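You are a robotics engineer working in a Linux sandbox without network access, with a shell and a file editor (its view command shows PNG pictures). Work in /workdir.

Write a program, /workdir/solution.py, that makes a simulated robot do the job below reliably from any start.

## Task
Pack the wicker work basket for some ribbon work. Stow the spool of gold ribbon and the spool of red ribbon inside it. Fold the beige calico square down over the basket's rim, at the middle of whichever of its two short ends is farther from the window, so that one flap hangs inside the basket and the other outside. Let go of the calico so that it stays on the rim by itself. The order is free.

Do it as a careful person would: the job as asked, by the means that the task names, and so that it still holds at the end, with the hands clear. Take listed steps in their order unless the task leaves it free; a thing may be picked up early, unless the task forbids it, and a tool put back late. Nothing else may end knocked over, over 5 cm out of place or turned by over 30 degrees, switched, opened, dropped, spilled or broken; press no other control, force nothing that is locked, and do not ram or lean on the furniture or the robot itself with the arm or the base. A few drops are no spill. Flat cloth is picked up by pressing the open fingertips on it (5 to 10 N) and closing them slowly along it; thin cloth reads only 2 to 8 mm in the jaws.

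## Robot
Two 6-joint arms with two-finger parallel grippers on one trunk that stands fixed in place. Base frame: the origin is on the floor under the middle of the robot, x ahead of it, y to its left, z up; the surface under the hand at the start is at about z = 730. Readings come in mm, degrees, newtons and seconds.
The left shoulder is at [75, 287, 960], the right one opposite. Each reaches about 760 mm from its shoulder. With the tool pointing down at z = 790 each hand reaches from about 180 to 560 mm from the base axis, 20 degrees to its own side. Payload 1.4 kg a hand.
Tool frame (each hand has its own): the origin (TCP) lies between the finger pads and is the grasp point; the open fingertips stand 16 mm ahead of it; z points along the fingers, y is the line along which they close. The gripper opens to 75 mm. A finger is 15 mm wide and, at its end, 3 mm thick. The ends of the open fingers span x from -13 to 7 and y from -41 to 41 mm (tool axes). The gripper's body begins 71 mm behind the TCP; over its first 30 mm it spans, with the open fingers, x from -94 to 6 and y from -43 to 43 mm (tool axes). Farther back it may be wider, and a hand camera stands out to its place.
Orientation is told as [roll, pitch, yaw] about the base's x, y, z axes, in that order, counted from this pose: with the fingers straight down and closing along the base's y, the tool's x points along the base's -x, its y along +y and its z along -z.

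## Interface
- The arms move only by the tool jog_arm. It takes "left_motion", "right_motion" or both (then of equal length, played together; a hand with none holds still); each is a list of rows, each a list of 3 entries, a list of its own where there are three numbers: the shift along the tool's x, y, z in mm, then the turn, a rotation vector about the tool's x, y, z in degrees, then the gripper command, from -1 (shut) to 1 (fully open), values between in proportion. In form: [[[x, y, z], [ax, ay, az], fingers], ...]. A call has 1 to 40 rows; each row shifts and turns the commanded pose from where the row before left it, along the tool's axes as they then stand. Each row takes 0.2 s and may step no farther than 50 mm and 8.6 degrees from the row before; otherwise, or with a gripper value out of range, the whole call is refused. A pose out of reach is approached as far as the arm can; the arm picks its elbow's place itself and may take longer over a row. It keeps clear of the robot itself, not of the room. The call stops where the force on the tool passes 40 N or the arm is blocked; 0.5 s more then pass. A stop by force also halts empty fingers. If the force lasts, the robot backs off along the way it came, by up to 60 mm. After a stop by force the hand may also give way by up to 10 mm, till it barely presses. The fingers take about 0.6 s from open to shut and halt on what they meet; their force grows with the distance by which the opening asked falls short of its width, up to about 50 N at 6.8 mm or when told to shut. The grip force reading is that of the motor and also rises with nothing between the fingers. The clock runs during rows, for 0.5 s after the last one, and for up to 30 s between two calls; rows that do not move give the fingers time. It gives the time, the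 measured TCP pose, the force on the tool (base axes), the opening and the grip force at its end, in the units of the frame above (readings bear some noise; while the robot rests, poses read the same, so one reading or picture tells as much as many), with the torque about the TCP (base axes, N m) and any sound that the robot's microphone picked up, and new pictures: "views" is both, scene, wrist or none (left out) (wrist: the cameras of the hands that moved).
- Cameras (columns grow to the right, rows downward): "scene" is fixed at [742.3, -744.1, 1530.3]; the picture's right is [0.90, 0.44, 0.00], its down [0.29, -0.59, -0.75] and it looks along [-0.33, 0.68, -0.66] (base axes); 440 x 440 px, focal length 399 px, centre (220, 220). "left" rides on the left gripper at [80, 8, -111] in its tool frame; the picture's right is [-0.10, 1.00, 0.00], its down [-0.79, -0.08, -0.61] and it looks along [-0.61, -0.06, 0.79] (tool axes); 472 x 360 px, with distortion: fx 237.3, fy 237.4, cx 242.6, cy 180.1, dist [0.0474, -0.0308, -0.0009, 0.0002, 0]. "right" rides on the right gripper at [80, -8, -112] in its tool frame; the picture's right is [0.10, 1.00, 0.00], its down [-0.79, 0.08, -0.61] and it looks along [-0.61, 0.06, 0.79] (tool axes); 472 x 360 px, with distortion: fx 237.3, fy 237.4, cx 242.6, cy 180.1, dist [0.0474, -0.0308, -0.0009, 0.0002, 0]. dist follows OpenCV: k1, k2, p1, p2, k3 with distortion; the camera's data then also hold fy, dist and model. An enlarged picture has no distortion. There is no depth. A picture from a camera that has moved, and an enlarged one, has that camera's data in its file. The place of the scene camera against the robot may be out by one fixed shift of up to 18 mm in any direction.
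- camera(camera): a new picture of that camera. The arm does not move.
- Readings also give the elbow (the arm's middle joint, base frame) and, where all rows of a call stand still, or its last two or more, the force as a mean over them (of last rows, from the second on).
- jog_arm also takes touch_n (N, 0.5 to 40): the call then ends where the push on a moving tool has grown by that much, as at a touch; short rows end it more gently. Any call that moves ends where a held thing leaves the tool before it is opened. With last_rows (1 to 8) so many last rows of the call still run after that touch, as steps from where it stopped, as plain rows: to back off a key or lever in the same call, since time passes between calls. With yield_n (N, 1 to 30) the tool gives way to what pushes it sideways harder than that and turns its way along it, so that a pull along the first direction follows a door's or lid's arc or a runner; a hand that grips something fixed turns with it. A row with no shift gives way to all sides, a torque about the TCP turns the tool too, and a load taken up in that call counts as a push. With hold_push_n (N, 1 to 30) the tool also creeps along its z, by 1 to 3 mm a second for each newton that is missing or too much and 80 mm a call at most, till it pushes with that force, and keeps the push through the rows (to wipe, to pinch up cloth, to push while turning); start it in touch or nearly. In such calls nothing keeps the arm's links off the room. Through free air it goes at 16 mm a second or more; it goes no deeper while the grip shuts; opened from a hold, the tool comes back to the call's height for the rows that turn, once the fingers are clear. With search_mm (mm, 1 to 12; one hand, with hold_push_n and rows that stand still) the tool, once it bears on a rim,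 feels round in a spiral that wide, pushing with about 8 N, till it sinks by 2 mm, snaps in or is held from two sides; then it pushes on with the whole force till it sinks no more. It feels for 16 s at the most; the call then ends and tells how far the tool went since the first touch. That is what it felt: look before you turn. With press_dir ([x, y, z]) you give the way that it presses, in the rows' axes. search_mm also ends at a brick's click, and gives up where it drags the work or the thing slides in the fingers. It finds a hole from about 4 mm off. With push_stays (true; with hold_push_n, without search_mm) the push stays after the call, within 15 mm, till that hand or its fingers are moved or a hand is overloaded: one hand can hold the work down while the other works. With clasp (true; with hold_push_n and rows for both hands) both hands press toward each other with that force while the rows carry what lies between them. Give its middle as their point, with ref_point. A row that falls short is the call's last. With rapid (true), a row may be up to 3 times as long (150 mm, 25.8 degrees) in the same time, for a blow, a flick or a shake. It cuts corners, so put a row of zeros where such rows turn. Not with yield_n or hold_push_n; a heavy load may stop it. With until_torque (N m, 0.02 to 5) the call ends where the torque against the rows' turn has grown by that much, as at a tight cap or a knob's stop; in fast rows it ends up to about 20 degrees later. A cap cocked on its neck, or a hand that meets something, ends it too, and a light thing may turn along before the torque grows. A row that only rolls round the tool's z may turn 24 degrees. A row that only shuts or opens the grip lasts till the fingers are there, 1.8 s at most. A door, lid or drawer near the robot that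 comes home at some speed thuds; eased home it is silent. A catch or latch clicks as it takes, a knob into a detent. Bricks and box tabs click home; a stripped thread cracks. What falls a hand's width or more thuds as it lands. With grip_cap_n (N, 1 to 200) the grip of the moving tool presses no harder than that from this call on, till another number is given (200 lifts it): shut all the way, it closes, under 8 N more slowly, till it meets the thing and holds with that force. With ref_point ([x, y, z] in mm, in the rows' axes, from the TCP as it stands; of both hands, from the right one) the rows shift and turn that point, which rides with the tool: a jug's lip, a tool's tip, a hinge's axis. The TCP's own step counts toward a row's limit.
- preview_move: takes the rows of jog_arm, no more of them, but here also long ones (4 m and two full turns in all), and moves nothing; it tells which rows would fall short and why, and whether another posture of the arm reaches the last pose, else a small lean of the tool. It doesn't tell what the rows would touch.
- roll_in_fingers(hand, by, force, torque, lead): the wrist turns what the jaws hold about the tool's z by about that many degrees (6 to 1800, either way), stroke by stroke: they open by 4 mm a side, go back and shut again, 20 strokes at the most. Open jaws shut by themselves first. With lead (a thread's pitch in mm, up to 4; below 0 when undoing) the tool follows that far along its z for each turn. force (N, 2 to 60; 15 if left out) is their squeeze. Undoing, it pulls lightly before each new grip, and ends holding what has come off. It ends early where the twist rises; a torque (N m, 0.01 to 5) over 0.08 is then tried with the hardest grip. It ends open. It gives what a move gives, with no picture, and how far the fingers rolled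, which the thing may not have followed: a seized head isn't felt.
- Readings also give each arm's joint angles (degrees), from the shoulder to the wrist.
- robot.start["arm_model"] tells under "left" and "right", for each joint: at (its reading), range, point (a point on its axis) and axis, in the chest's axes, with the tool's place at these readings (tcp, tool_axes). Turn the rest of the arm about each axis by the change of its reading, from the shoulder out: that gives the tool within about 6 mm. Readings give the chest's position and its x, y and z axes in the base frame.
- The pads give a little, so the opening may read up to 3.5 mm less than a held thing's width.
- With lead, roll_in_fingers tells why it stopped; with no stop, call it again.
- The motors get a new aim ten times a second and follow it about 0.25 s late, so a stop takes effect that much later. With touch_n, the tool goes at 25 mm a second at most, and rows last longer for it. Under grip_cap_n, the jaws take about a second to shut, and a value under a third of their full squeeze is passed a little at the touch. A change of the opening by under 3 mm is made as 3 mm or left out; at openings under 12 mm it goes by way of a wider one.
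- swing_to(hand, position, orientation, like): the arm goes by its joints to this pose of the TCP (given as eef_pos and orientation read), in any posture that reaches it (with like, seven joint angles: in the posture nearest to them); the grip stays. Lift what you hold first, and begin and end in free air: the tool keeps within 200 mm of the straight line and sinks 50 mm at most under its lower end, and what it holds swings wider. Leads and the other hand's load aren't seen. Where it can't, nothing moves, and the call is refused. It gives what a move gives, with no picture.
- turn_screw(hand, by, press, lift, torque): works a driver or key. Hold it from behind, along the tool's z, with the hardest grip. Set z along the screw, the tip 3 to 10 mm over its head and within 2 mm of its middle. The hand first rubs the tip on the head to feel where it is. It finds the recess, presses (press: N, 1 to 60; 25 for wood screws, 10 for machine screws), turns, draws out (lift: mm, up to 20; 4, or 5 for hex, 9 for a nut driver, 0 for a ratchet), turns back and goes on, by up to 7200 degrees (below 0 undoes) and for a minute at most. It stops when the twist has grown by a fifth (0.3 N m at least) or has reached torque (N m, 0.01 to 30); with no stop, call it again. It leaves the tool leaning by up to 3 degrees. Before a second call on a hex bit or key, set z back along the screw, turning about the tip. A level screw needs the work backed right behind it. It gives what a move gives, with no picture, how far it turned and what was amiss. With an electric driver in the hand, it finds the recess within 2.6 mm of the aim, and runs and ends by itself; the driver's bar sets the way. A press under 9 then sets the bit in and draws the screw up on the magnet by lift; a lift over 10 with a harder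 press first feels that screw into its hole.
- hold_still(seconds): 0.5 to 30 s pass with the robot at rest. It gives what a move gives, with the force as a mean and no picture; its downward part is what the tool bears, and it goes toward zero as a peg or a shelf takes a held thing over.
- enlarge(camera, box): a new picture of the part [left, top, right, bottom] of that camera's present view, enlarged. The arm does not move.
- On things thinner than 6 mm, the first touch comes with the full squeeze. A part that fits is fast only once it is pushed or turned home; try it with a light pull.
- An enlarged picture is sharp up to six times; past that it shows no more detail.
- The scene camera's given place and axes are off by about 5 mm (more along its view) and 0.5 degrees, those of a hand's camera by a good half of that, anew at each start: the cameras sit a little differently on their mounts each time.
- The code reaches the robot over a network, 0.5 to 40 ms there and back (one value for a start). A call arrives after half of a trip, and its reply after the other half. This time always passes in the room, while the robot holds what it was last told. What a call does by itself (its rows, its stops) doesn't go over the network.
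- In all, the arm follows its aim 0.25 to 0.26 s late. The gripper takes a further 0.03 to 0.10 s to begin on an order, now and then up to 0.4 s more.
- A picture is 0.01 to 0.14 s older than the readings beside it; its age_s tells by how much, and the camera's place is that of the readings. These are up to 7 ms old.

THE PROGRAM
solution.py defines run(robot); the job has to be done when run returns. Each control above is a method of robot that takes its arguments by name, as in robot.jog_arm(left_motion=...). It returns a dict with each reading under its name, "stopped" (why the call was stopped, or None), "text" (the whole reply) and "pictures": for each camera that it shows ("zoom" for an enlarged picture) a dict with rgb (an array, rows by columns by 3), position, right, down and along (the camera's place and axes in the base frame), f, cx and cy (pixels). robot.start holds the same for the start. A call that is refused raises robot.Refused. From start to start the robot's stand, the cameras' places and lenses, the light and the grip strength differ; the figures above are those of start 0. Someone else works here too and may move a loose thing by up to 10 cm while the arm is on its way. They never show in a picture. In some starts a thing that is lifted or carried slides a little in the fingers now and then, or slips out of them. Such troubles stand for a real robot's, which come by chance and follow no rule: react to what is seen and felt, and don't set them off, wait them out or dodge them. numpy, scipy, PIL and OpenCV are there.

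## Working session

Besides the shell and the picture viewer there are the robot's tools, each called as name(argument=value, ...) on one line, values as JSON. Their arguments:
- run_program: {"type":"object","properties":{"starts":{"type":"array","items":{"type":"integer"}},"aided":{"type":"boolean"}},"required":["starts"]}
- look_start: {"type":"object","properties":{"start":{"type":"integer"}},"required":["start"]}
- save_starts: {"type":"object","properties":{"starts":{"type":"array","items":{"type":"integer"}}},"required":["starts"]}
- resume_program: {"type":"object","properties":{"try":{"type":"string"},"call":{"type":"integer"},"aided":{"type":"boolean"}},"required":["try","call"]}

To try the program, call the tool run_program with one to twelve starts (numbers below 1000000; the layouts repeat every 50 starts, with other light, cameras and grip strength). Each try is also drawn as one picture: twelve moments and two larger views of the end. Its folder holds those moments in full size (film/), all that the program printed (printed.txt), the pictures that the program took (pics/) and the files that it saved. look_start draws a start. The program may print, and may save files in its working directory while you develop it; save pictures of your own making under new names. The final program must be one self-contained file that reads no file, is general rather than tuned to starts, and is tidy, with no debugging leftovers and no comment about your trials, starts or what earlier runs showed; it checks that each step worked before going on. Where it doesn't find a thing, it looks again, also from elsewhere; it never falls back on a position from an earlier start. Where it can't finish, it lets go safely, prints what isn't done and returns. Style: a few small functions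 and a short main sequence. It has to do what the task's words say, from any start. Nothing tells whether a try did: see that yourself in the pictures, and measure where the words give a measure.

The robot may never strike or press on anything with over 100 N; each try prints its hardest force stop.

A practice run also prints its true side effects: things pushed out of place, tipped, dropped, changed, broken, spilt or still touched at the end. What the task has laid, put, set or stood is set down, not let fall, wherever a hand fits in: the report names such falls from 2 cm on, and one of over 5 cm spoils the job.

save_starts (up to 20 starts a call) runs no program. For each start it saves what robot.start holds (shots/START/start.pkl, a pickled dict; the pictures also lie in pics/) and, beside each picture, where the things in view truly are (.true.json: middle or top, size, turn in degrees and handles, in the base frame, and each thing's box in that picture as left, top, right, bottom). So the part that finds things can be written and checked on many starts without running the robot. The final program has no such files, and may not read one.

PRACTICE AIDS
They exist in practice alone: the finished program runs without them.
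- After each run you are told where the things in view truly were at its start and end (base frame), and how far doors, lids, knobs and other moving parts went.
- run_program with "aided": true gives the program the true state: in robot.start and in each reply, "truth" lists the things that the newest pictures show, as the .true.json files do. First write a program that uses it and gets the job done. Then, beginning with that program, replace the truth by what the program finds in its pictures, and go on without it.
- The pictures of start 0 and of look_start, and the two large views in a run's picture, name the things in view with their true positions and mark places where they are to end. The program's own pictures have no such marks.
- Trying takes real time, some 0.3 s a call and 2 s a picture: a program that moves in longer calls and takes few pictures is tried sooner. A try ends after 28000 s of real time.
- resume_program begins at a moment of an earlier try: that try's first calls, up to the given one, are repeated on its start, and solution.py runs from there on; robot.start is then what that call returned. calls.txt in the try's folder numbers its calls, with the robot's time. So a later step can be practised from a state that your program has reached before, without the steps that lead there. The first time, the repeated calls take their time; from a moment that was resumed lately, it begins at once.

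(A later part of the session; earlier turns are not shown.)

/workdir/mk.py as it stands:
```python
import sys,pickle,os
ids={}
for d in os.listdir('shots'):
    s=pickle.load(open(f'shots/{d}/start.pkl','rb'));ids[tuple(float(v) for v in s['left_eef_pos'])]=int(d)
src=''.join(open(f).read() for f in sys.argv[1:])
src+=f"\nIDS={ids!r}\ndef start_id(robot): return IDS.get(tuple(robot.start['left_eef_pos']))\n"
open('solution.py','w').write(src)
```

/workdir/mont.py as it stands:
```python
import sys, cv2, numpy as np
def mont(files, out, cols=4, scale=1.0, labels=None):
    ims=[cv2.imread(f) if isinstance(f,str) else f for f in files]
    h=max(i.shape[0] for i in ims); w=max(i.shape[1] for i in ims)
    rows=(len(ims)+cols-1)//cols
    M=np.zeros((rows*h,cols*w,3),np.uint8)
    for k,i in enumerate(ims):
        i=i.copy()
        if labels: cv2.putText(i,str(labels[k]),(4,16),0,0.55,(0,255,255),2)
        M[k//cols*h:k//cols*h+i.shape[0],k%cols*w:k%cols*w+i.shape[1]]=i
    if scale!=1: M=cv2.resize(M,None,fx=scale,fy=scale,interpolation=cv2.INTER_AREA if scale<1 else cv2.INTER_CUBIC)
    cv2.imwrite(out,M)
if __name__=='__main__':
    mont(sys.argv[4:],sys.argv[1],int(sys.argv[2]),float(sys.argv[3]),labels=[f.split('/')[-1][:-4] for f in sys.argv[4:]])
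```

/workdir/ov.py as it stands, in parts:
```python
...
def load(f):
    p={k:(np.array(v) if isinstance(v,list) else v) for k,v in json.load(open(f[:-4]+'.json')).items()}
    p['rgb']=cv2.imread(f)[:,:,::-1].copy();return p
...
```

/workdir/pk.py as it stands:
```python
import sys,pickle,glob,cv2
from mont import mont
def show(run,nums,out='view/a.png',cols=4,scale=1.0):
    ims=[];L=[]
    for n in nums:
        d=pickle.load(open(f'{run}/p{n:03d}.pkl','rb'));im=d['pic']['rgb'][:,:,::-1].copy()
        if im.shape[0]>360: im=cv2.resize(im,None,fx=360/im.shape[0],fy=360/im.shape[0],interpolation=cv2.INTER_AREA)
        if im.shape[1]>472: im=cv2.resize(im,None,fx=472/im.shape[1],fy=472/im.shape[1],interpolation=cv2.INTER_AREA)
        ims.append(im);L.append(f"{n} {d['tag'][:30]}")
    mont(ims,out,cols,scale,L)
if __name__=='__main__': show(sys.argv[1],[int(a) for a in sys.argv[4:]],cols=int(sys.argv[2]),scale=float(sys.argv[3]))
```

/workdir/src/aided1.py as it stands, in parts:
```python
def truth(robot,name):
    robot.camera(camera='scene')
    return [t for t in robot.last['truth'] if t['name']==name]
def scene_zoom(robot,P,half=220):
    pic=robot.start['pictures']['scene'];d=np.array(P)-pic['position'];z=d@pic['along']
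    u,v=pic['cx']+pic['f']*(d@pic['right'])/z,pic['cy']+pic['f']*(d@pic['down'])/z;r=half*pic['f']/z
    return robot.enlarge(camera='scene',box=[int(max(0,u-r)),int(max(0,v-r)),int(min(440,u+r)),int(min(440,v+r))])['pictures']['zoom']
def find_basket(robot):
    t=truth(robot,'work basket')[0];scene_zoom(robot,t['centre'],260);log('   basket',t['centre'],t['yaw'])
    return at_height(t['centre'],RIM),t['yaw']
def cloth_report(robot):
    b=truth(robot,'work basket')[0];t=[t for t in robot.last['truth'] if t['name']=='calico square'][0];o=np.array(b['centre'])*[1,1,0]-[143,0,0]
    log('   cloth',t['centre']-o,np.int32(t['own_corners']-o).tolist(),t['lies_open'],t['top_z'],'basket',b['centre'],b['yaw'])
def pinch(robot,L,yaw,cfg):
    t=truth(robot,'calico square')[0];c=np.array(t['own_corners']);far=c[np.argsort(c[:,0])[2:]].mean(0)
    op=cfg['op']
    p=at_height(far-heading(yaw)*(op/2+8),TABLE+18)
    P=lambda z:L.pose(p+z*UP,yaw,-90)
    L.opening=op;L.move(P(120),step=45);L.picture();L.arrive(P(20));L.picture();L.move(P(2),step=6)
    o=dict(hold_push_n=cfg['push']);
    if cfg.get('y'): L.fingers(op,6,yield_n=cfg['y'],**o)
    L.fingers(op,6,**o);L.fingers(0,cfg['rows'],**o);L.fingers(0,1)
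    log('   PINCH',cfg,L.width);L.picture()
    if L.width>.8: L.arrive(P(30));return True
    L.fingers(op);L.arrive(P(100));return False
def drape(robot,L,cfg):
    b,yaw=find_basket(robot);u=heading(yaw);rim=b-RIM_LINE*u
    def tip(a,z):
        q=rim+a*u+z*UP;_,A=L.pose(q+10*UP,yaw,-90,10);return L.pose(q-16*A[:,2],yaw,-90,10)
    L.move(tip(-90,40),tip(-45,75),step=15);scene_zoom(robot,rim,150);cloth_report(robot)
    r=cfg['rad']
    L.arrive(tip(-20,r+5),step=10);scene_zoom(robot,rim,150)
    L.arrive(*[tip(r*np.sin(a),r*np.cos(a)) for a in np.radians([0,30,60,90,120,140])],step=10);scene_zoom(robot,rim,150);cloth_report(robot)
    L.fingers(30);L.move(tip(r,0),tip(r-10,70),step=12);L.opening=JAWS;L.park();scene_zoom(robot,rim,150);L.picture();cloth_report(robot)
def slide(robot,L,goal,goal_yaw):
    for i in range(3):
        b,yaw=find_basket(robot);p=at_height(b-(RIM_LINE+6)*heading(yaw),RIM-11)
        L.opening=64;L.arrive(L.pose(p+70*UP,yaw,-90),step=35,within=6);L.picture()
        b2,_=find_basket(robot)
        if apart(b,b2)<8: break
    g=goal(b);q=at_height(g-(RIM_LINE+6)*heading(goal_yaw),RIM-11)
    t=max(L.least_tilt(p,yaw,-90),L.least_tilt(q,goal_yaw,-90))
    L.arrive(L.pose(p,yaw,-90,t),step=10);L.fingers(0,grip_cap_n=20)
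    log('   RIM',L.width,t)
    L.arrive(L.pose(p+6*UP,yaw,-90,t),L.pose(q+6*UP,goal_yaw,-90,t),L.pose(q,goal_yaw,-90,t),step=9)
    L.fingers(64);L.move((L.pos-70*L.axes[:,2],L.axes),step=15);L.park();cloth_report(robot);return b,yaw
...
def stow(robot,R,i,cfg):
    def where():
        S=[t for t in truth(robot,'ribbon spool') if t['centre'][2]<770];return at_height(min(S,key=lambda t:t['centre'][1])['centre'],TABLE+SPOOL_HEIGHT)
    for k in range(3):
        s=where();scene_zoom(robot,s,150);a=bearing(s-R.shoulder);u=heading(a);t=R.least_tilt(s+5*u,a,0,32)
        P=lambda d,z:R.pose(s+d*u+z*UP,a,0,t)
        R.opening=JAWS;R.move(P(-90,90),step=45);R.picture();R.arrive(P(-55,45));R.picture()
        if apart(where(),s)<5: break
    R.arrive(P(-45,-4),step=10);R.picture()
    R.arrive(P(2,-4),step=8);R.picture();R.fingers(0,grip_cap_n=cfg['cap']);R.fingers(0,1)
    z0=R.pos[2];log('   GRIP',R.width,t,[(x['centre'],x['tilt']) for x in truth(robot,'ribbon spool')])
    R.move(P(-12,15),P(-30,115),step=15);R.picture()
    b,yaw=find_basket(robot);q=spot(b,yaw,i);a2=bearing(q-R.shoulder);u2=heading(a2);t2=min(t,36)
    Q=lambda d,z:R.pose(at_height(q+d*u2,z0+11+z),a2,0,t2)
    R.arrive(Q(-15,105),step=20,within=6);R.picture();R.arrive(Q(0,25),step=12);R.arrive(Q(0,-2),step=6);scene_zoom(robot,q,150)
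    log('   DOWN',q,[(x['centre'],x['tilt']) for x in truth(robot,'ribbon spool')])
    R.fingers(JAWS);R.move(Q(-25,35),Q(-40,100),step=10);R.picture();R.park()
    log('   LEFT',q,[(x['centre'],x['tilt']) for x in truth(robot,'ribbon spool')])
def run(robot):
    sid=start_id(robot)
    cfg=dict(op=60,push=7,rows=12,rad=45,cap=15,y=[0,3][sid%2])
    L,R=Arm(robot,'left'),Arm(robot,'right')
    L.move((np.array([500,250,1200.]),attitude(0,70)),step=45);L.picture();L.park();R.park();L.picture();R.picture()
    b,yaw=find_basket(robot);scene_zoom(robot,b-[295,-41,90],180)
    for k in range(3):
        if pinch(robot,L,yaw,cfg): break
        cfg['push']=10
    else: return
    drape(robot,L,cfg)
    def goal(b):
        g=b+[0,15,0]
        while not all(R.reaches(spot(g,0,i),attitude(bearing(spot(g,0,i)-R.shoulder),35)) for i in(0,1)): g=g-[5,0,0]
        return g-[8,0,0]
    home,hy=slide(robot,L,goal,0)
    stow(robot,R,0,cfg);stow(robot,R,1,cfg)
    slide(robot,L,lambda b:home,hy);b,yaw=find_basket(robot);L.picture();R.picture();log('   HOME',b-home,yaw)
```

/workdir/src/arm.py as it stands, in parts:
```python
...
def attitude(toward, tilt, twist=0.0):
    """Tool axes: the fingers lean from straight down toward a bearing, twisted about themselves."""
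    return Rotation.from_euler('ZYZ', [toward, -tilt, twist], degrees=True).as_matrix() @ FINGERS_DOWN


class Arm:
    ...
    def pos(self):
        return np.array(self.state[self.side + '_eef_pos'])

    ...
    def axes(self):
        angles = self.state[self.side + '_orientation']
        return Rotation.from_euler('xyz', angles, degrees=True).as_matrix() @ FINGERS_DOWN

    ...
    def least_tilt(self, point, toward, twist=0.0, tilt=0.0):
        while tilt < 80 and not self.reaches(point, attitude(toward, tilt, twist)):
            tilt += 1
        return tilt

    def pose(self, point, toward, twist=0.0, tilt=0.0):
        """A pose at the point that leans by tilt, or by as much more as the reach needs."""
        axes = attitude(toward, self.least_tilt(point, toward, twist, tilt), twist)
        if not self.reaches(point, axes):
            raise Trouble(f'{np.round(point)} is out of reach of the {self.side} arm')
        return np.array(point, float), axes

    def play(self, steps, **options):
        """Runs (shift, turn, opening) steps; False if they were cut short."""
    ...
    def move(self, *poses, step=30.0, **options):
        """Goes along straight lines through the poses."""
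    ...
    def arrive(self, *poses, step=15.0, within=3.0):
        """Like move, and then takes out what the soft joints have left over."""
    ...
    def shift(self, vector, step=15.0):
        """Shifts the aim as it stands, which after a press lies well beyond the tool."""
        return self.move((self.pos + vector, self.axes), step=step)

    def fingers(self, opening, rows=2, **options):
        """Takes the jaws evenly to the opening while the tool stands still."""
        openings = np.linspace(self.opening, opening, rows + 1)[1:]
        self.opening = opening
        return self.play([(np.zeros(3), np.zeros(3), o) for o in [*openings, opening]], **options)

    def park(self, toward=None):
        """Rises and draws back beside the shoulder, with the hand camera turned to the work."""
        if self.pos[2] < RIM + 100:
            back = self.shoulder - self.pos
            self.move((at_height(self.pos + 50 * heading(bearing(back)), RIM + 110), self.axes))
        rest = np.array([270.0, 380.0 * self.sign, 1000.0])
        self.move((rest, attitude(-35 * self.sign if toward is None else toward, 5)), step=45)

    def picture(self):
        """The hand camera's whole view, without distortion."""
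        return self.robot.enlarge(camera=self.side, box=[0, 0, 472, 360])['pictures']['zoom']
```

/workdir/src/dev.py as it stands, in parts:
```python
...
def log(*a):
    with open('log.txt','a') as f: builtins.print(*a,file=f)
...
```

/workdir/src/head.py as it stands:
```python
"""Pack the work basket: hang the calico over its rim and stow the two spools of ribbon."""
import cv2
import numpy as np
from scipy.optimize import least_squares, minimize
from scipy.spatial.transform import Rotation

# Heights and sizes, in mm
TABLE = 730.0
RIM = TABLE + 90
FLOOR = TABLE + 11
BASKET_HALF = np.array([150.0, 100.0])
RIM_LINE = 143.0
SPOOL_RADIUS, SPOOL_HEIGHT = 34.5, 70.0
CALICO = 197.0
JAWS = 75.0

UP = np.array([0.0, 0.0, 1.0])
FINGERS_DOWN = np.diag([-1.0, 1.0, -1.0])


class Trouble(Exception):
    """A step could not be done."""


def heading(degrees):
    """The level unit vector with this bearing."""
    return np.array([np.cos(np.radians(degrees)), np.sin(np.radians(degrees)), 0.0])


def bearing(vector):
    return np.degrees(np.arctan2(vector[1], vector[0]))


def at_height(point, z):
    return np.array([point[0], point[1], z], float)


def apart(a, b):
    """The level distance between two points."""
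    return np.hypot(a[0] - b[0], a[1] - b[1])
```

run_program(starts=[0,3,8,11,7], aided=true)

```text
start 0: the program ran to its end; ended at 49 s after 44 calls; force stops 0; side effects: none; picture: runs/013_start0/film.png
truly, at the start (base frame, mm): ribbon spool middle [606.0, -193.0, 765.0], turned 32.0 degrees; work basket middle [705.0, 60.0, 775.0], turned 0.0 degrees; ribbon spool middle [640.0, -85.0, 765.0], turned -90.0 degrees; calico square middle [410.0, 101.0, 731.0], its own corners [[304.0, 201.0, 731.0], [306.0, 7.0, 732.0], [503.0, 8.0, 733.0], [501.0, 201.0, 732.0]], 100% lying open; woven pouch middle [393.0, -447.0, 747.0]; dotted lining middle [365.0, -578.0, 733.0], its own corners [[267.0, -512.0, 733.0], [368.0, -690.0, 734.0], [453.0, -621.0, 736.0], [373.0, -489.0, 746.0]], 100% lying open; gold strap end middle [370.0, -338.0, 732.0]; gold strap middle [484.0, -352.0, 760.0]; woven pouch middle [465.0, -326.0, 748.0]; flowered ribbon end middle [551.0, -518.0, 734.0]
truly, at the end (base frame, mm): ribbon spool middle [606.0, -193.0, 765.0], turned 32.0 degrees; work basket middle [686.0, 57.0, 775.0], turned -3.0 degrees; ribbon spool middle [640.0, -85.0, 765.0], turned -90.0 degrees; calico square middle [557.0, 59.0, 784.0], its own corners [[543.0, 68.0, 765.0], [532.0, -22.0, 750.0], [559.0, -12.0, 757.0], [595.0, 100.0, 741.0]], 32% lying open; woven pouch middle [393.0, -447.0, 747.0]; dotted lining middle [365.0, -578.0, 733.0], its own corners [[267.0, -512.0, 733.0], [368.0, -690.0, 734.0], [453.0, -621.0, 736.0], [373.0, -489.0, 746.0]], 100% lying open; gold strap end middle [370.0, -338.0, 732.0]; crochet hook middle [560.0, -166.0, 732.0], turned -90.0 degrees; gold strap middle [484.0, -352.0, 760.0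]; woven pouch middle [465.0, -326.0, 748.0]; gold ribbon middle [527.0, -208.0, 731.0]; leather tag middle [605.0, 244.0, 731.0], turned -82.0 degrees; flowered ribbon end middle [551.0, -518.0, 734.0]; leather tag middle [657.0, 240.0, 731.0], turned -91.0 degrees; leather tag middle [699.0, 236.0, 731.0], turned -100.0 degrees; weaving comb middle [676.0, -198.0, 732.0], turned -90.0 degrees

start 3: the program ran to its end; ended at 30 s after 23 calls; force stops 0; side effects: none; picture: runs/013_start3/film.png
truly, at the start (base frame, mm): ribbon spool middle [506.0, -93.0, 765.0], turned 32.0 degrees; work basket middle [605.0, 160.0, 775.0], turned 0.0 degrees; ribbon spool middle [540.0, 15.0, 765.0], turned -90.0 degrees; calico square middle [310.0, 201.0, 731.0], its own corners [[204.0, 301.0, 731.0], [206.0, 107.0, 732.0], [403.0, 108.0, 733.0], [401.0, 301.0, 732.0]], 100% lying open; woven pouch middle [293.0, -347.0, 747.0]; dotted lining middle [265.0, -478.0, 733.0], its own corners [[167.0, -412.0, 733.0], [268.0, -590.0, 734.0], [353.0, -521.0, 736.0], [273.0, -389.0, 746.0]], 100% lying open; gold strap middle [384.0, -252.0, 760.0]; flowered ribbon end middle [451.0, -418.0, 734.0]; gold strap end middle [270.0, -238.0, 732.0]; woven pouch middle [365.0, -226.0, 748.0]; flowered ribbon middle [514.0, -433.0, 734.0]; leather tag middle [505.0, 344.0, 731.0], turned -82.0 degrees; binder clip arm middle [534.0, -584.0, 741.0], turned to -0.0 degrees (shut 0.0, open 34.0); crochet hook middle [460.0, -66.0, 732.0], turned -90.0 degrees; binder clip middle [537.0, -584.0, 735.0], turned -98.0 degrees; gold ribbon middle [427.0, -108.0, 731.0]
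truly, at the end (base frame, mm): ribbon spool middle [506.0, -93.0, 765.0], turned 32.0 degrees; work basket middle [605.0, 160.0, 775.0], turned 0.0 degrees; ribbon spool middle [540.0, 15.0, 765.0], turned -90.0 degrees; calico square middle [308.0, 203.0, 731.0], its own corners [[200.0, 301.0, 731.0], [205.0, 107.0, 732.0], [403.0, 112.0, 733.0], [397.0, 304.0, 732.0]], 100% lying open; leather tag middle [505.0, 344.0, 731.0], turned -82.0 degrees; leather tag middle [599.0, 336.0, 731.0], turned -100.0 degrees; woven pouch middle [293.0, -347.0, 747.0]; dotted lining middle [265.0, -478.0, 733.0], its own corners [[167.0, -412.0, 733.0], [268.0, -590.0, 734.0], [353.0, -521.0, 736.0], [273.0, -389.0, 746.0]], 100% lying open; crochet hook middle [460.0, -66.0, 732.0], turned -90.0 degrees; gold strap middle [384.0, -252.0, 760.0]; flowered ribbon end middle [451.0, -418.0, 734.0]; gold strap end middle [270.0, -238.0, 732.0]; woven pouch middle [365.0, -226.0, 748.0]; gold ribbon middle [427.0, -108.0, 731.0]; flowered ribbon middle [514.0, -433.0, 734.0]; yarn strand middle [656.0, 10.0, 731.0]
truly, parts that move: binder clip arm turns from 0 (shut) to 34 (open) degrees: -0 at the start, -0 to -0 on the way, -0 at the end

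start 8: the program ran to its end; ended at 47 s after 42 calls; force stops 0; side effects: none; picture: runs/013_start8/film.png
truly, at the start (base frame, mm): ribbon spool middle [556.0, -193.0, 765.0], turned 32.0 degrees; work basket middle [655.0, 60.0, 775.0], turned 0.0 degrees; ribbon spool middle [590.0, -85.0, 765.0], turned -90.0 degrees; calico square middle [360.0, 101.0, 731.0], its own corners [[254.0, 201.0, 731.0], [256.0, 7.0, 732.0], [453.0, 8.0, 733.0], [451.0, 201.0, 732.0]], 100% lying open; woven pouch middle [343.0, -447.0, 747.0]; dotted lining middle [315.0, -578.0, 733.0], its own corners [[217.0, -512.0, 733.0], [318.0, -690.0, 734.0], [403.0, -621.0, 736.0], [323.0, -489.0, 746.0]], 100% lying open; gold strap end middle [320.0, -338.0, 732.0]; gold strap middle [434.0, -352.0, 760.0]; woven pouch middle [415.0, -326.0, 748.0]; flowered ribbon end middle [501.0, -518.0, 734.0]; leather tag middle [555.0, 244.0, 731.0], turned -82.0 degrees; flowered ribbon middle [564.0, -533.0, 734.0]; leather tag middle [607.0, 240.0, 731.0], turned -91.0 degrees; gold ribbon middle [477.0, -208.0, 731.0]; pressing board middle [375.0, 490.0, 741.0], turned -90.0 degrees
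truly, at the end (base frame, mm): ribbon spool middle [556.0, -193.0, 765.0], turned 32.0 degrees; work basket middle [653.0, 58.0, 775.0], turned -1.0 degrees; ribbon spool middle [590.0, -85.0, 765.0], turned -90.0 degrees; calico square middle [519.0, 50.0, 786.0], its own corners [[467.0, 52.0, 738.0], [504.0, 11.0, 740.0], [564.0, -16.0, 739.0], [523.0, 118.0, 753.0]], 30% lying open; woven pouch middle [343.0, -447.0, 747.0]; dotted lining middle [315.0, -578.0, 733.0], its own corners [[217.0, -512.0, 733.0], [318.0, -690.0, 734.0], [403.0, -621.0, 736.0], [323.0, -489.0, 746.0]], 100% lying open; gold strap end middle [320.0, -338.0, 732.0]; gold strap middle [434.0, -352.0, 760.0]; woven pouch middle [415.0, -326.0, 748.0]; crochet hook middle [510.0, -166.0, 732.0], turned -90.0 degrees; leather tag middle [555.0, 244.0, 731.0], turned -82.0 degrees; gold ribbon middle [477.0, -208.0, 731.0]; flowered ribbon end middle [501.0, -518.0, 734.0]; leather tag middle [607.0, 240.0, 731.0], turned -91.0 degrees; flowered ribbon middle [564.0, -533.0, 734.0]; leather tag middle [649.0, 236.0, 731.0], turned -100.0 degrees

start 11: the program ran to its end; ended at 48 s after 44 calls; force stops 0; side effects: none; picture: runs/013_start11/film.png
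truly, at the start (base frame, mm): ribbon spool middle [556.0, -93.0, 765.0], turned 32.0 degrees; work basket middle [655.0, 160.0, 775.0], turned 0.0 degrees; ribbon spool middle [590.0, 15.0, 765.0], turned -90.0 degrees; calico square middle [360.0, 201.0, 731.0], its own corners [[254.0, 301.0, 731.0], [256.0, 107.0, 732.0], [453.0, 108.0, 733.0], [451.0, 301.0, 732.0]], 100% lying open; dotted lining middle [315.0, -478.0, 733.0], its own corners [[217.0, -412.0, 733.0], [318.0, -590.0, 734.0], [403.0, -521.0, 736.0], [323.0, -389.0, 746.0]], 100% lying open; woven pouch middle [343.0, -347.0, 747.0]; gold strap end middle [320.0, -238.0, 732.0]; gold strap middle [434.0, -252.0, 760.0]; flowered ribbon end middle [501.0, -418.0, 734.0]; woven pouch middle [415.0, -226.0, 748.0]; flowered ribbon middle [564.0, -433.0, 734.0]; leather tag middle [555.0, 344.0, 731.0], turned -82.0 degrees; binder clip arm middle [584.0, -584.0, 741.0], turned to -0.0 degrees (shut 0.0, open 34.0); binder clip middle [587.0, -584.0, 735.0], turned -98.0 degrees; crochet hook middle [510.0, -66.0, 732.0], turned -90.0 degrees; gold ribbon middle [477.0, -108.0, 731.0]
truly, at the end (base frame, mm): ribbon spool middle [556.0, -93.0, 765.0], turned 32.0 degrees; work basket middle [655.0, 160.0, 775.0], turned 0.0 degrees; ribbon spool middle [590.0, 15.0, 765.0], turned -90.0 degrees; calico square middle [526.0, 151.0, 783.0], its own corners [[505.0, 155.0, 748.0], [496.0, 103.0, 733.0], [541.0, 81.0, 758.0], [566.0, 132.0, 743.0]], 31% lying open; dotted lining middle [315.0, -478.0, 733.0], its own corners [[217.0, -412.0, 733.0], [318.0, -590.0, 734.0], [403.0, -521.0, 736.0], [323.0, -389.0, 746.0]], 100% lying open; woven pouch middle [343.0, -347.0, 747.0]; gold strap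 end middle [320.0, -238.0, 732.0]; gold strap middle [434.0, -252.0, 760.0]; flowered ribbon end middle [501.0, -418.0, 734.0]; leather tag middle [555.0, 344.0, 731.0], turned -82.0 degrees; woven pouch middle [415.0, -226.0, 748.0]; crochet hook middle [510.0, -66.0, 732.0], turned -90.0 degrees; gold ribbon middle [477.0, -108.0, 731.0]; flowered ribbon middle [564.0, -433.0, 734.0]; leather tag middle [607.0, 340.0, 731.0], turned -91.0 degrees; leather tag middle [649.0, 336.0, 731.0], turned -100.0 degrees
truly, parts that move: binder clip arm turns from 0 (shut) to 34 (open) degrees: -0 at the start, -0 to -0 on the way, -0 at the end

start 7: the program ran to its end; ended at 27 s after 23 calls; force stops 0; side effects: none; picture: runs/013_start7/film.png
truly, at the start (base frame, mm): ribbon spool middle [556.0, -143.0, 765.0], turned 32.0 degrees; work basket middle [655.0, 110.0, 775.0], turned 0.0 degrees; ribbon spool middle [590.0, -35.0, 765.0], turned -90.0 degrees; calico square middle [360.0, 151.0, 731.0], its own corners [[254.0, 251.0, 731.0], [256.0, 57.0, 732.0], [453.0, 58.0, 733.0], [451.0, 251.0, 732.0]], 100% lying open; woven pouch middle [343.0, -397.0, 747.0]; dotted lining middle [315.0, -528.0, 733.0], its own corners [[217.0, -462.0, 733.0], [318.0, -640.0, 734.0], [403.0, -571.0, 736.0], [323.0, -439.0, 746.0]], 100% lying open; gold strap end middle [320.0, -288.0, 732.0]; gold strap middle [434.0, -302.0, 760.0]; woven pouch middle [415.0, -276.0, 748.0]; flowered ribbon end middle [501.0, -468.0, 734.0]; flowered ribbon middle [564.0, -483.0, 734.0]; leather tag middle [607.0, 290.0, 731.0], turned -91.0 degrees; crochet hook middle [510.0, -116.0, 732.0], turned -90.0 degrees; gold ribbon middle [477.0, -158.0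, 731.0]
truly, at the end (base frame, mm): ribbon spool middle [556.0, -143.0, 765.0], turned 32.0 degrees; work basket middle [655.0, 110.0, 775.0], turned 0.0 degrees; ribbon spool middle [590.0, -35.0, 765.0], turned -90.0 degrees; calico square middle [358.0, 153.0, 731.0], its own corners [[251.0, 252.0, 731.0], [256.0, 57.0, 732.0], [453.0, 61.0, 733.0], [447.0, 254.0, 732.0]], 100% lying open; leather tag middle [607.0, 290.0, 731.0], turned -91.0 degrees; leather tag middle [649.0, 286.0, 731.0], turned -100.0 degrees; woven pouch middle [343.0, -397.0, 747.0]; dotted lining middle [315.0, -528.0, 733.0], its own corners [[217.0, -462.0, 733.0], [318.0, -640.0, 734.0], [403.0, -571.0, 736.0], [323.0, -439.0, 746.0]], 100% lying open; crochet hook middle [510.0, -116.0, 732.0], turned -90.0 degrees; gold strap end middle [320.0, -288.0, 732.0]; gold strap middle [434.0, -302.0, 760.0]; gold ribbon middle [477.0, -158.0, 731.0]; woven pouch middle [415.0, -276.0, 748.0]; flowered ribbon end middle [501.0, -468.0, 734.0]; mustard-yellow yarn hank middle [720.0, -52.0, 737.0], turned -90.0 degrees; weaving comb middle [626.0, -148.0, 732.0], turned -90.0 degrees
```

```bash
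cd /workdir && grep -hE '^   [A-Zc]|START|Error' runs/013_start*/log.txt | cut -c1-210; cat > pk2.py <<'EOF'
import sys,pickle,glob,cv2,re
from mont import mont
# pk2.py runglob regex cols scale  : montage of all pictures whose tag matches
ims=[];L=[]
for run in sorted(glob.glob(sys.argv[1])):
    for f in sorted(glob.glob(run+'/p*.pkl')):
        d=pickle.load(open(f,'rb'))
        if not re.search(sys.argv[2],d['cam']+':'+d['tag']): continue
        im=d['pic']['rgb'][:,:,::-1].copy();k=min(360/im.shape[0],400/im.shape[1]);im=cv2.resize(im,None,fx=k,fy=k,interpolation=cv2.INTER_AREA)
        ims.append(im);L.append(run.split('start')[-1]+' '+f[-7:-4])
mont(ims,'view/a.png',int(sys.argv[3]),float(sys.argv[4]),L)
EOF
python3 pk2.py 'runs/013_start*' 'scene_zoom<drape|picture<drape' 5 0.72
```

```text
START 0
   LEVEL [[7.3, 753.3], [-6.6, 751.9]] -0.7
   PINCH {'op': 50, 'rows': 10, 'rad': 60, 'high': 90} 1.7 [ -1.9 748.6] drift 1.8000000000000114 off 1.1999999999999886 [-1.2, 1.0, -89.8] cloth moved [17.  1.  2.]
   cloth [  4.  -6. 868.] [[-27, 30, 778], [-24, -70, 777], [-12, -48, 870], [23, 8, 855]] 0.17 939.0 basket [705.0, 60.0, 775.0] 0.0
   cloth [ 16.  -6. 794.] [[-2, 3, 763], [-5, -89, 753], [25, -79, 799], [53, 45, 738]] 0.3 827.0 basket [703.0, 60.0, 775.0] 0.0
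   cloth [ 14.   2. 784.] [[0, 11, 765], [-11, -79, 750], [16, -69, 757], [52, 43, 741]] 0.32 824.0 basket [686.0, 57.0, 775.0] -3.0
START 11
   LEVEL [[6.7, 748.8], [-6.3, 749.3]] 0.6
   PINCH {'op': 40, 'rows': 10, 'rad': 75, 'high': 100} 1.6 [ -0.9 744.8] drift 9.299999999999955 off -0.39999999999997726 [0.9, 1.3, -90.0] cloth moved [15.  1.  1.]
   cloth [ 12. -11. 855.] [[-11, 17, 756], [-14, -63, 752], [49, -21, 867], [71, -41, 892]] 0.24 937.0 basket [655.0, 160.0, 775.0] 0.0
   cloth [ 15. -10. 785.] [[-6, -5, 748], [-17, -57, 733], [29, -80, 759], [59, -29, 743]] 0.32 823.0 basket [655.0, 160.0, 775.0] 0.0
   cloth [ 14.  -9. 783.] [[-7, -5, 748], [-16, -57, 733], [29, -79, 758], [54, -28, 743]] 0.31 823.0 basket [655.0, 160.0, 775.0] 0.0
START 3
   LEVEL [[6.9, 750.1], [-6.9, 752.5]] 1.8
   PINCH {'op': 50, 'rows': 10, 'rad': 60, 'high': 90} 1.2 [6.00e-01 7.49e+02] drift 11.0 off 1.3000000000000114 [2.8, 0.4, -90.1] cloth moved [-2.  0.  1.]
START 7
   LEVEL [[7.2, 750.2], [-6.7, 751.0]] 0.8
   PINCH {'op': 40, 'rows': 10, 'rad': 75, 'high': 100} 0.0 [2.00e-01 7.47e+02] drift 11.399999999999977 off 5.300000000000011 [2.6, 0.5, -90.3] cloth moved [-1.  0.  0.]
START 8
   LEVEL [[7.4, 751.8], [-6.5, 750.7]] -0.4
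   PINCH {'op': 50, 'rows': 10, 'rad': 60, 'high': 90} 1.8 [ -1.4 746.6] drift 2.599999999999966 off 3.1000000000000227 [-0.9, 0.7, -90.0] cloth moved [21.  1.  2.]
   cloth [  9. -12. 868.] [[-46, 14, 770], [-9, -78, 775], [61, -28, 883], [62, 48, 879]] 0.3 939.0 basket [655.0, 60.0, 775.0] 0.0
   cloth [ 12. -12. 791.] [[-50, -20, 745], [-6, -50, 740], [67, -67, 747], [12, 59, 756]] 0.33 826.0 basket [655.0, 60.0, 775.0] 0.0
   cloth [  9.  -8. 786.] [[-43, -6, 738], [-6, -47, 740], [54, -74, 739], [13, 60, 753]] 0.3 826.0 basket [653.0, 58.0, 775.0] -1.0
```

View /workdir/view/a.png

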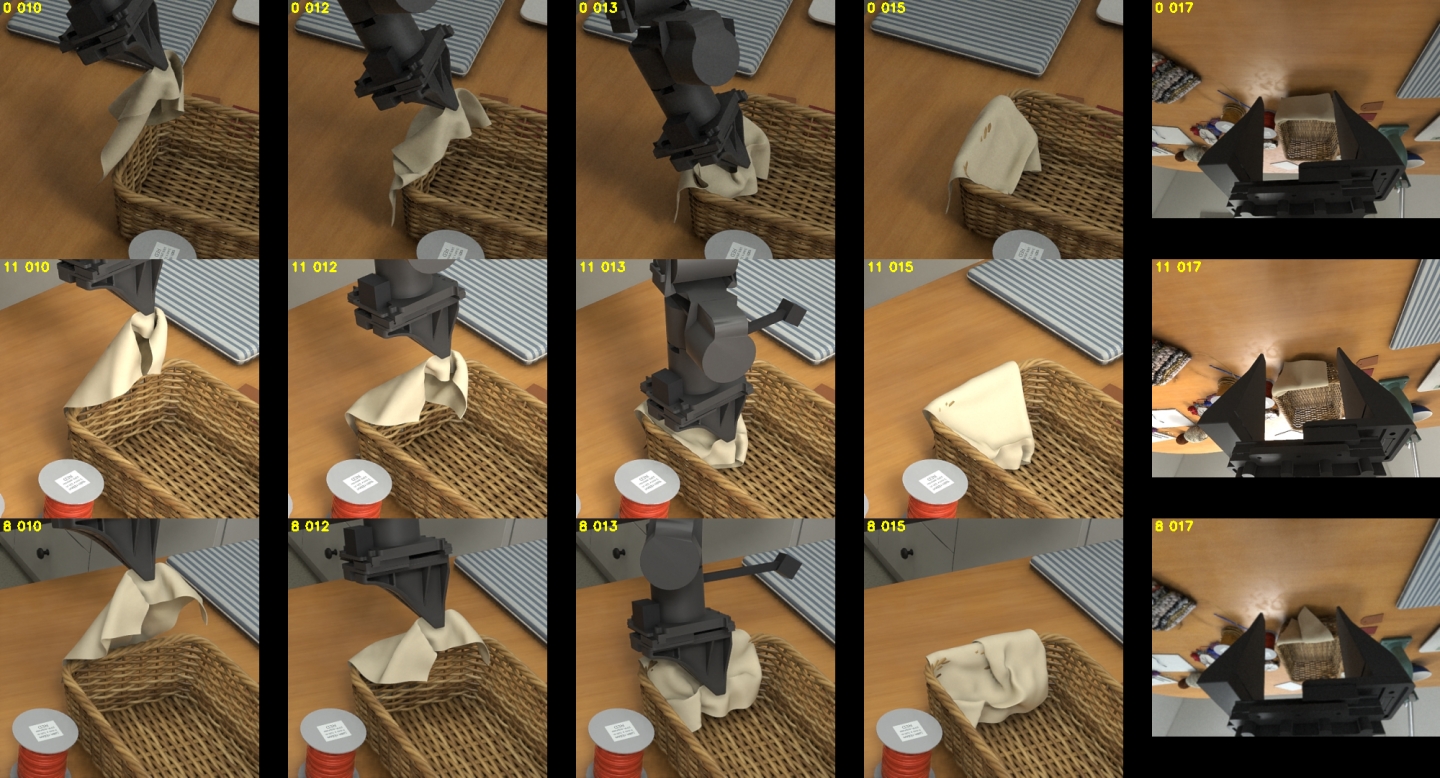

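```bash
cd /workdir
python3 - <<'EOF'
a=open('src/aided1.py').read()
i=a.index('def pinch');j=a.index('def slide')
a=a[:i]+'''def pinch(robot,L,yaw,cfg):
    t=truth(robot,'calico square')[0];c=np.array(t['own_corners']);far=c[np.argsort(c[:,0])[2:]].mean(0)
    op=cfg['op'];L.opening=op
    p=at_height(far-heading(yaw)*(op/2+6),TABLE+18)
    P=lambda z:(p+z*UP,attitude(yaw,7,-90))
    L.move(L.pose(p+120*UP,yaw,-90),step=45);L.picture()
    L.arrive(P(20),within=5);L.move(P(2),step=8);L.fingers(op,6,hold_push_n=8);x=L.pos[0];r0=L.state['left_orientation'][0]
    ops=np.linspace(op,0,17)[1:];tl=np.diff(np.interp(np.r_[op,ops],[0,16,op],[-1,-8,7]))
    ax=L.axes.T@heading(yaw-90)
    L.opening=0;L.play([(np.zeros(3),d*ax,o) for d,o in zip(tl,ops)]+[(np.zeros(3),np.zeros(3),0)],hold_push_n=8)
    d=truth(robot,'calico square')[0];c=np.array(d['own_corners']);near=c[np.argsort(c[:,0])[:2]].mean(0)
    w=L.width;L.picture();dx=L.pos[0]-x;r1=L.state['left_orientation'][0];free=L.pos[0]-near[0]
    L.shift(50*UP)
    log('   PINCH',w,L.width,'drift',round(dx,1),'roll',r0,r1,'cloth moved',np.array(d['centre'])-t['centre'],d['top_z'],'free',round(free))
    if L.width>.8: return True
    L.fingers(op);L.arrive(L.pose(p+100*UP,yaw,-90));return False
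def drape(robot,L,cfg):
    b,yaw=find_basket(robot);u=heading(yaw);rim=b-RIM_LINE*u
    def tip(a,z):
        q=rim+a*u+z*UP;_,A=L.pose(q+10*UP,yaw,-90,10);return L.pose(q-16*A[:,2],yaw,-90,10)
    r=cfg['rad'];h=cfg['high'];end=min(130,150-L.least_tilt(rim+r*u,yaw,-90))
    L.move(tip(-90,40),tip(-45,h-10),tip(0,h),tip(30,h),step=15)
    L.arrive(tip(r*.6,r*.8),step=10,within=5)
    L.arrive(*[tip(r*np.sin(a),r*np.cos(a)) for a in np.radians(np.linspace(60,end,4))],step=10,within=5);cloth_report(robot)
    L.fingers(20);L.move(tip(r,15),tip(r-10,80),step=12);L.opening=JAWS;L.park();scene_zoom(robot,rim,150);cloth_report(robot)
    L.move((rim+[-170,0,110],attitude(0,30)),step=45);L.picture()
'''+a[j:]
a=a.replace("cfg=dict(op=60,push=7,rows=12,rad=45,cap=15,y=[0,3][sid%2])","cfg=dict(op=50,rad=60,high=90,cap=15)")
a=a.replace("R.arrive(P(2,-4),step=8)","R.arrive(P(-3,-6),step=8)").replace("R.arrive(P(-45,-4),step=10)","R.arrive(P(-48,-6),step=10)").replace("at_height(q+d*u2,z0+11+z)","at_height(q+(d-6)*u2,z0+11+z)")
a=a.replace("L.picture();L.park();R.park();L.picture();R.picture()","L.picture();L.park();R.park();L.move((np.array([330,300,1080.]),attitude(-35,30)),step=45);L.picture();L.park();R.move((np.array([330,-300,1080.]),attitude(40,30)),step=45);R.picture();R.park()")
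a=a.replace("L.picture();R.picture();log('   HOME'","log('   HOME'")
open('src/aided2.py','w').write(a)
EOF
python3 mk.py src/head.py src/arm.py src/aided2.py src/dev.py
```

```text
(no output)
```

run_program(starts=[0,3,7,4,2,11], aided=true)

```text
start 0: the program ran to its end; ended at 156 s after 151 calls; force stops 0; side effects: none; picture: runs/014_start0/film.png
truly, at the start (base frame, mm): ribbon spool middle [606.0, -193.0, 765.0], turned 32.0 degrees; work basket middle [705.0, 60.0, 775.0], turned 0.0 degrees; ribbon spool middle [640.0, -85.0, 765.0], turned -90.0 degrees; calico square middle [410.0, 101.0, 731.0], its own corners [[304.0, 201.0, 731.0], [306.0, 7.0, 732.0], [503.0, 8.0, 733.0], [501.0, 201.0, 732.0]], 100% lying open; woven pouch middle [393.0, -447.0, 747.0]; dotted lining middle [365.0, -578.0, 733.0], its own corners [[267.0, -512.0, 733.0], [368.0, -690.0, 734.0], [453.0, -621.0, 736.0], [373.0, -489.0, 746.0]], 100% lying open; gold strap end middle [370.0, -338.0, 732.0]; gold strap middle [484.0, -352.0, 760.0]; woven pouch middle [465.0, -326.0, 748.0]; flowered ribbon end middle [551.0, -518.0, 734.0]
truly, at the end (base frame, mm): ribbon spool middle [752.0, 35.0, 774.0], turned 66.0 degrees; work basket middle [696.0, 65.0, 775.0], turned 2.0 degrees; ribbon spool middle [640.0, 88.0, 773.0], turned -68.0 degrees; calico square middle [563.0, 61.0, 782.0], its own corners [[554.0, 63.0, 749.0], [545.0, -13.0, 730.0], [593.0, -16.0, 742.0], [608.0, 111.0, 740.0]], 29% lying open; woven pouch middle [393.0, -447.0, 747.0]; gold strap end middle [370.0, -338.0, 732.0]; pressing board middle [425.0, 490.0, 741.0], turned -90.0 degrees; gold strap middle [484.0, -352.0, 760.0]; woven pouch middle [465.0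, -326.0, 747.0]; dotted lining middle [365.0, -578.0, 733.0], its own corners [[267.0, -512.0, 733.0], [368.0, -690.0, 734.0], [453.0, -621.0, 736.0], [373.0, -489.0, 746.0]], 100% lying open; flowered ribbon end middle [551.0, -518.0, 734.0]

start 3: the program ran to its end; ended at 171 s after 162 calls; force stops 0; side effects: none; picture: runs/014_start3/film.png
truly, at the start (base frame, mm): ribbon spool middle [506.0, -93.0, 765.0], turned 32.0 degrees; work basket middle [605.0, 160.0, 775.0], turned 0.0 degrees; ribbon spool middle [540.0, 15.0, 765.0], turned -90.0 degrees; calico square middle [310.0, 201.0, 731.0], its own corners [[204.0, 301.0, 731.0], [206.0, 107.0, 732.0], [403.0, 108.0, 733.0], [401.0, 301.0, 732.0]], 100% lying open; woven pouch middle [293.0, -347.0, 747.0]; dotted lining middle [265.0, -478.0, 733.0], its own corners [[167.0, -412.0, 733.0], [268.0, -590.0, 734.0], [353.0, -521.0, 736.0], [273.0, -389.0, 746.0]], 100% lying open; gold strap middle [384.0, -252.0, 760.0]; flowered ribbon end middle [451.0, -418.0, 734.0]; gold strap end middle [270.0, -238.0, 732.0]; woven pouch middle [365.0, -226.0, 748.0]; flowered ribbon middle [514.0, -433.0, 734.0]; leather tag middle [505.0, 344.0, 731.0], turned -82.0 degrees; binder clip arm middle [534.0, -584.0, 741.0], turned to -0.0 degrees (shut 0.0, open 34.0); crochet hook middle [460.0, -66.0, 732.0], turned -90.0 degrees; binder clip middle [537.0, -584.0, 735.0], turned -98.0 degrees; gold ribbon middle [427.0, -108.0, 731.0]
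truly, at the end (base frame, mm): ribbon spool middle [608.0, 121.0, 774.0], turned 56.0 degrees; work basket middle [600.0, 152.0, 775.0], turned 0.0 degrees; ribbon spool middle [558.0, 181.0, 773.0], turned -68.0 degrees; calico square middle [457.0, 159.0, 782.0], its own corners [[458.0, 218.0, 731.0], [448.0, 103.0, 731.0], [482.0, 75.0, 755.0], [476.0, 224.0, 749.0]], 31% lying open; woven pouch middle [293.0, -347.0, 747.0]; dotted lining middle [265.0, -478.0, 733.0], its own corners [[167.0, -412.0, 733.0], [268.0, -590.0, 734.0], [353.0, -521.0, 736.0], [273.0, -389.0, 746.0]], 100% lying open; gold strap middle [384.0, -252.0, 760.0]; gold strap end middle [270.0, -238.0, 732.0]; woven pouch middle [365.0, -226.0, 747.0]; flowered ribbon end middle [451.0, -417.0, 734.0]; pressing board middle [325.0, 590.0, 741.0], turned -90.0 degrees; leather tag middle [505.0, 344.0, 731.0], turned -82.0 degrees; flowered ribbon middle [514.0, -433.0, 734.0]; leather tag middle [557.0, 340.0, 731.0], turned -91.0 degrees; leather tag middle [599.0, 336.0, 731.0], turned -100.0 degrees; binder clip arm middle [534.0, -584.0, 741.0], turned to -0.0 degrees (shut 0.0, open 34.0)
truly, parts that move: binder clip arm turns from 0 (shut) to 34 (open) degrees: -0 at the start, -0 to -0 on the way, -0 at the end; eyelet press lever turns from 0 (shut) to 40 (open) degrees: -0 at the start, -0 to -0 on the way, -0 at the end

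start 7: the program ran to its end; ended at 148 s after 144 calls; force stops 0; side effects: none; picture: runs/014_start7/film.png
truly, at the start (base frame, mm): ribbon spool middle [556.0, -143.0, 765.0], turned 32.0 degrees; work basket middle [655.0, 110.0, 775.0], turned 0.0 degrees; ribbon spool middle [590.0, -35.0, 765.0], turned -90.0 degrees; calico square middle [360.0, 151.0, 731.0], its own corners [[254.0, 251.0, 731.0], [256.0, 57.0, 732.0], [453.0, 58.0, 733.0], [451.0, 251.0, 732.0]], 100% lying open; woven pouch middle [343.0, -397.0, 747.0]; dotted lining middle [315.0, -528.0, 733.0], its own corners [[217.0, -462.0, 733.0], [318.0, -640.0, 734.0], [403.0, -571.0, 736.0], [323.0, -439.0, 746.0]], 100% lying open; gold strap end middle [320.0, -288.0, 732.0]; gold strap middle [434.0, -302.0, 760.0]; woven pouch middle [415.0, -276.0, 748.0]; flowered ribbon end middle [501.0, -468.0, 734.0]; flowered ribbon middle [564.0, -483.0, 734.0]; leather tag middle [607.0, 290.0, 731.0], turned -91.0 degrees; crochet hook middle [510.0, -116.0, 732.0], turned -90.0 degrees; gold ribbon middle [477.0, -158.0, 731.0]
truly, at the end (base frame, mm): ribbon spool middle [712.0, 79.0, 774.0], turned 58.0 degrees; work basket middle [652.0, 110.0, 775.0], turned 1.0 degrees; ribbon spool middle [598.0, 137.0, 773.0], turned -64.0 degrees; calico square middle [513.0, 101.0, 781.0], its own corners [[516.0, 105.0, 731.0], [494.0, 33.0, 731.0], [538.0, 35.0, 738.0], [533.0, 96.0, 754.0]], 20% lying open; woven pouch middle [343.0, -397.0, 747.0]; gold strap end middle [320.0, -288.0, 732.0]; gold strap middle [434.0, -302.0, 760.0]; dotted lining middle [315.0, -528.0, 733.0], its own corners [[217.0, -462.0, 733.0], [318.0, -640.0, 734.0], [403.0, -571.0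, 736.0], [323.0, -439.0, 746.0]], 100% lying open; woven pouch middle [415.0, -276.0, 747.0]; pressing board middle [375.0, 540.0, 741.0], turned -90.0 degrees; flowered ribbon end middle [501.0, -468.0, 734.0]; leather tag middle [555.0, 294.0, 731.0], turned -82.0 degrees; flowered ribbon middle [564.0, -483.0, 734.0]; leather tag middle [607.0, 290.0, 731.0], turned -91.0 degrees
truly, parts that move: eyelet press lever turns from 0 (shut) to 40 (open) degrees: -0 at the start, -0 to -0 on the way, -0 at the end

start 4: the program ran to its end; ended at 165 s after 152 calls; force stops 0; side effects: none; picture: runs/014_start4/film.png
truly, at the start (base frame, mm): ribbon spool middle [606.0, -143.0, 765.0], turned 32.0 degrees; work basket middle [705.0, 110.0, 775.0], turned 0.0 degrees; ribbon spool middle [640.0, -35.0, 765.0], turned -90.0 degrees; calico square middle [410.0, 151.0, 731.0], its own corners [[304.0, 251.0, 731.0], [306.0, 57.0, 732.0], [503.0, 58.0, 733.0], [501.0, 251.0, 732.0]], 100% lying open; woven pouch middle [393.0, -397.0, 747.0]; dotted lining middle [365.0, -528.0, 733.0], its own corners [[267.0, -462.0, 733.0], [368.0, -640.0, 734.0], [453.0, -571.0, 736.0], [373.0, -439.0, 746.0]], 100% lying open; gold strap end middle [370.0, -288.0, 732.0]; gold strap middle [484.0, -302.0, 760.0]; woven pouch middle [465.0, -276.0, 748.0]; flowered ribbon end middle [551.0, -468.0, 734.0]; flowered ribbon middle [614.0, -483.0, 734.0]; leather tag middle [605.0, 294.0, 731.0], turned -82.0 degrees
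truly, at the end (base frame, mm): ribbon spool middle [674.0, 143.0, 774.0], turned 74.0 degrees; work basket middle [699.0, 107.0, 775.0], turned 0.0 degrees; ribbon spool middle [640.0, -35.0, 765.0], turned -90.0 degrees; calico square middle [565.0, 112.0, 782.0], its own corners [[561.0, 129.0, 746.0], [538.0, 37.0, 731.0], [589.0, 30.0, 741.0], [605.0, 162.0, 740.0]], 28% lying open; woven pouch middle [393.0, -397.0, 747.0]; gold strap end middle [370.0, -288.0, 732.0]; dotted lining middle [365.0, -528.0, 733.0], its own corners [[267.0, -462.0, 733.0], [368.0, -640.0, 734.0], [453.0, -571.0, 736.0], [373.0, -439.0, 746.0]], 100% lying open; gold strap middle [484.0, -302.0, 760.0]; woven pouch middle [465.0, -276.0, 747.0]; pressing board middle [425.0, 540.0, 741.0], turned -90.0 degrees; flowered ribbon end middle [551.0, -468.0, 734.0]; leather tag middle [605.0, 294.0, 731.0], turned -82.0 degrees

start 2: the program ran to its end; ended at 164 s after 159 calls; force stops 0; side effects: none; picture: runs/014_start2/film.png
truly, at the start (base frame, mm): ribbon spool middle [556.0, -193.0, 765.0], turned 32.0 degrees; work basket middle [655.0, 60.0, 775.0], turned 0.0 degrees; ribbon spool middle [590.0, -85.0, 765.0], turned -90.0 degrees; calico square middle [360.0, 101.0, 731.0], its own corners [[254.0, 201.0, 731.0], [256.0, 7.0, 732.0], [453.0, 8.0, 733.0], [451.0, 201.0, 732.0]], 100% lying open; woven pouch middle [343.0, -447.0, 747.0]; dotted lining middle [315.0, -578.0, 733.0], its own corners [[217.0, -512.0, 733.0], [318.0, -690.0, 734.0], [403.0, -621.0, 736.0], [323.0, -489.0, 746.0]], 100% lying open; gold strap end middle [320.0, -338.0, 732.0]; gold strap middle [434.0, -352.0, 760.0]; woven pouch middle [415.0, -326.0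, 748.0]; flowered ribbon end middle [501.0, -518.0, 734.0]; flowered ribbon middle [564.0, -533.0, 734.0]; leather tag middle [555.0, 244.0, 731.0], turned -82.0 degrees; gold ribbon middle [477.0, -208.0, 731.0]; crochet hook middle [510.0, -166.0, 732.0], turned -90.0 degrees
truly, at the end (base frame, mm): ribbon spool middle [679.0, 15.0, 774.0], turned 32.0 degrees; work basket middle [648.0, 48.0, 775.0], turned -4.0 degrees; ribbon spool middle [596.0, 89.0, 773.0], turned -60.0 degrees; calico square middle [516.0, 33.0, 784.0], its own corners [[494.0, 56.0, 731.0], [502.0, 15.0, 779.0], [560.0, 1.0, 739.0], [519.0, -6.0, 752.0]], 21% lying open; woven pouch middle [343.0, -447.0, 747.0]; gold strap end middle [320.0, -338.0, 732.0]; gold strap middle [434.0, -352.0, 760.0]; pressing board middle [375.0, 490.0, 741.0], turned -90.0 degrees; woven pouch middle [415.0, -326.0, 747.0]; dotted lining middle [315.0, -578.0, 733.0], its own corners [[217.0, -512.0, 733.0], [318.0, -690.0, 734.0], [403.0, -621.0, 736.0], [323.0, -489.0, 746.0]], 100% lying open; flowered ribbon end middle [501.0, -518.0, 734.0]; leather tag middle [555.0, 244.0, 731.0], turned -82.0 degrees; crochet hook middle [510.0, -166.0, 732.0], turned -90.0 degrees; flowered ribbon middle [564.0, -533.0, 734.0]; rainbow yarn hank middle [607.0, -283.0, 737.0], turned -90.0 degrees
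truly, parts that move: eyelet press lever turns from 0 (shut) to 40 (open) degrees: -0 at the start, -0 to -0 on the way, -0 at the end

start 11: the program ran to its end; ended at 165 s after 165 calls; force stops 0; side effects: none; picture: runs/014_start11/film.png
truly, at the start (base frame, mm): ribbon spool middle [556.0, -93.0, 765.0], turned 32.0 degrees; work basket middle [655.0, 160.0, 775.0], turned 0.0 degrees; ribbon spool middle [590.0, 15.0, 765.0], turned -90.0 degrees; calico square middle [360.0, 201.0, 731.0], its own corners [[254.0, 301.0, 731.0], [256.0, 107.0, 732.0], [453.0, 108.0, 733.0], [451.0, 301.0, 732.0]], 100% lying open; dotted lining middle [315.0, -478.0, 733.0], its own corners [[217.0, -412.0, 733.0], [318.0, -590.0, 734.0], [403.0, -521.0, 736.0], [323.0, -389.0, 746.0]], 100% lying open; woven pouch middle [343.0, -347.0, 747.0]; gold strap end middle [320.0, -238.0, 732.0]; gold strap middle [434.0, -252.0, 760.0]; flowered ribbon end middle [501.0, -418.0, 734.0]; woven pouch middle [415.0, -226.0, 748.0]; flowered ribbon middle [564.0, -433.0, 734.0]; leather tag middle [555.0, 344.0, 731.0], turned -82.0 degrees; binder clip arm middle [584.0, -584.0, 741.0], turned to -0.0 degrees (shut 0.0, open 34.0); binder clip middle [587.0, -584.0, 735.0], turned -98.0 degrees; crochet hook middle [510.0, -66.0, 732.0], turned -90.0 degrees; gold ribbon middle [477.0, -108.0, 731.0]
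truly, at the end (base frame, mm): ribbon spool middle [732.0, 114.0, 774.0], turned 65.0 degrees; work basket middle [655.0, 140.0, 776.0], turned -4.0 degrees; ribbon spool middle [633.0, 8.0, 765.0], turned -145.0 degrees; calico square middle [519.0, 159.0, 782.0], its own corners [[520.0, 187.0, 738.0], [483.0, 104.0, 731.0], [541.0, 78.0, 743.0], [545.0, 159.0, 740.0]], 26% lying open; woven pouch middle [343.0, -347.0, 747.0]; dotted lining middle [315.0, -478.0, 733.0], its own corners [[217.0, -412.0, 733.0], [318.0, -590.0, 734.0], [403.0, -521.0, 736.0], [323.0, -389.0, 746.0]], 100% lying open; gold strap end middle [320.0, -238.0, 732.0]; gold strap middle [434.0, -252.0, 760.0]; woven pouch middle [415.0, -226.0, 747.0]; pressing board middle [375.0, 590.0, 741.0], turned -90.0 degrees; flowered ribbon end middle [501.0, -418.0, 734.0]; leather tag middle [555.0, 344.0, 731.0], turned -82.0 degrees; flowered ribbon middle [564.0, -433.0, 734.0]; leather tag middle [607.0, 340.0, 731.0], turned -91.0 degrees
truly, parts that move: binder clip arm turns from 0 (shut) to 34 (open) degrees: -0 at the start, -0 to -0 on the way, -0 at the end; eyelet press lever turns from 0 (shut) to 40 (open) degrees: -0 at the start, -0 to -0 on the way, -0 at the end
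```

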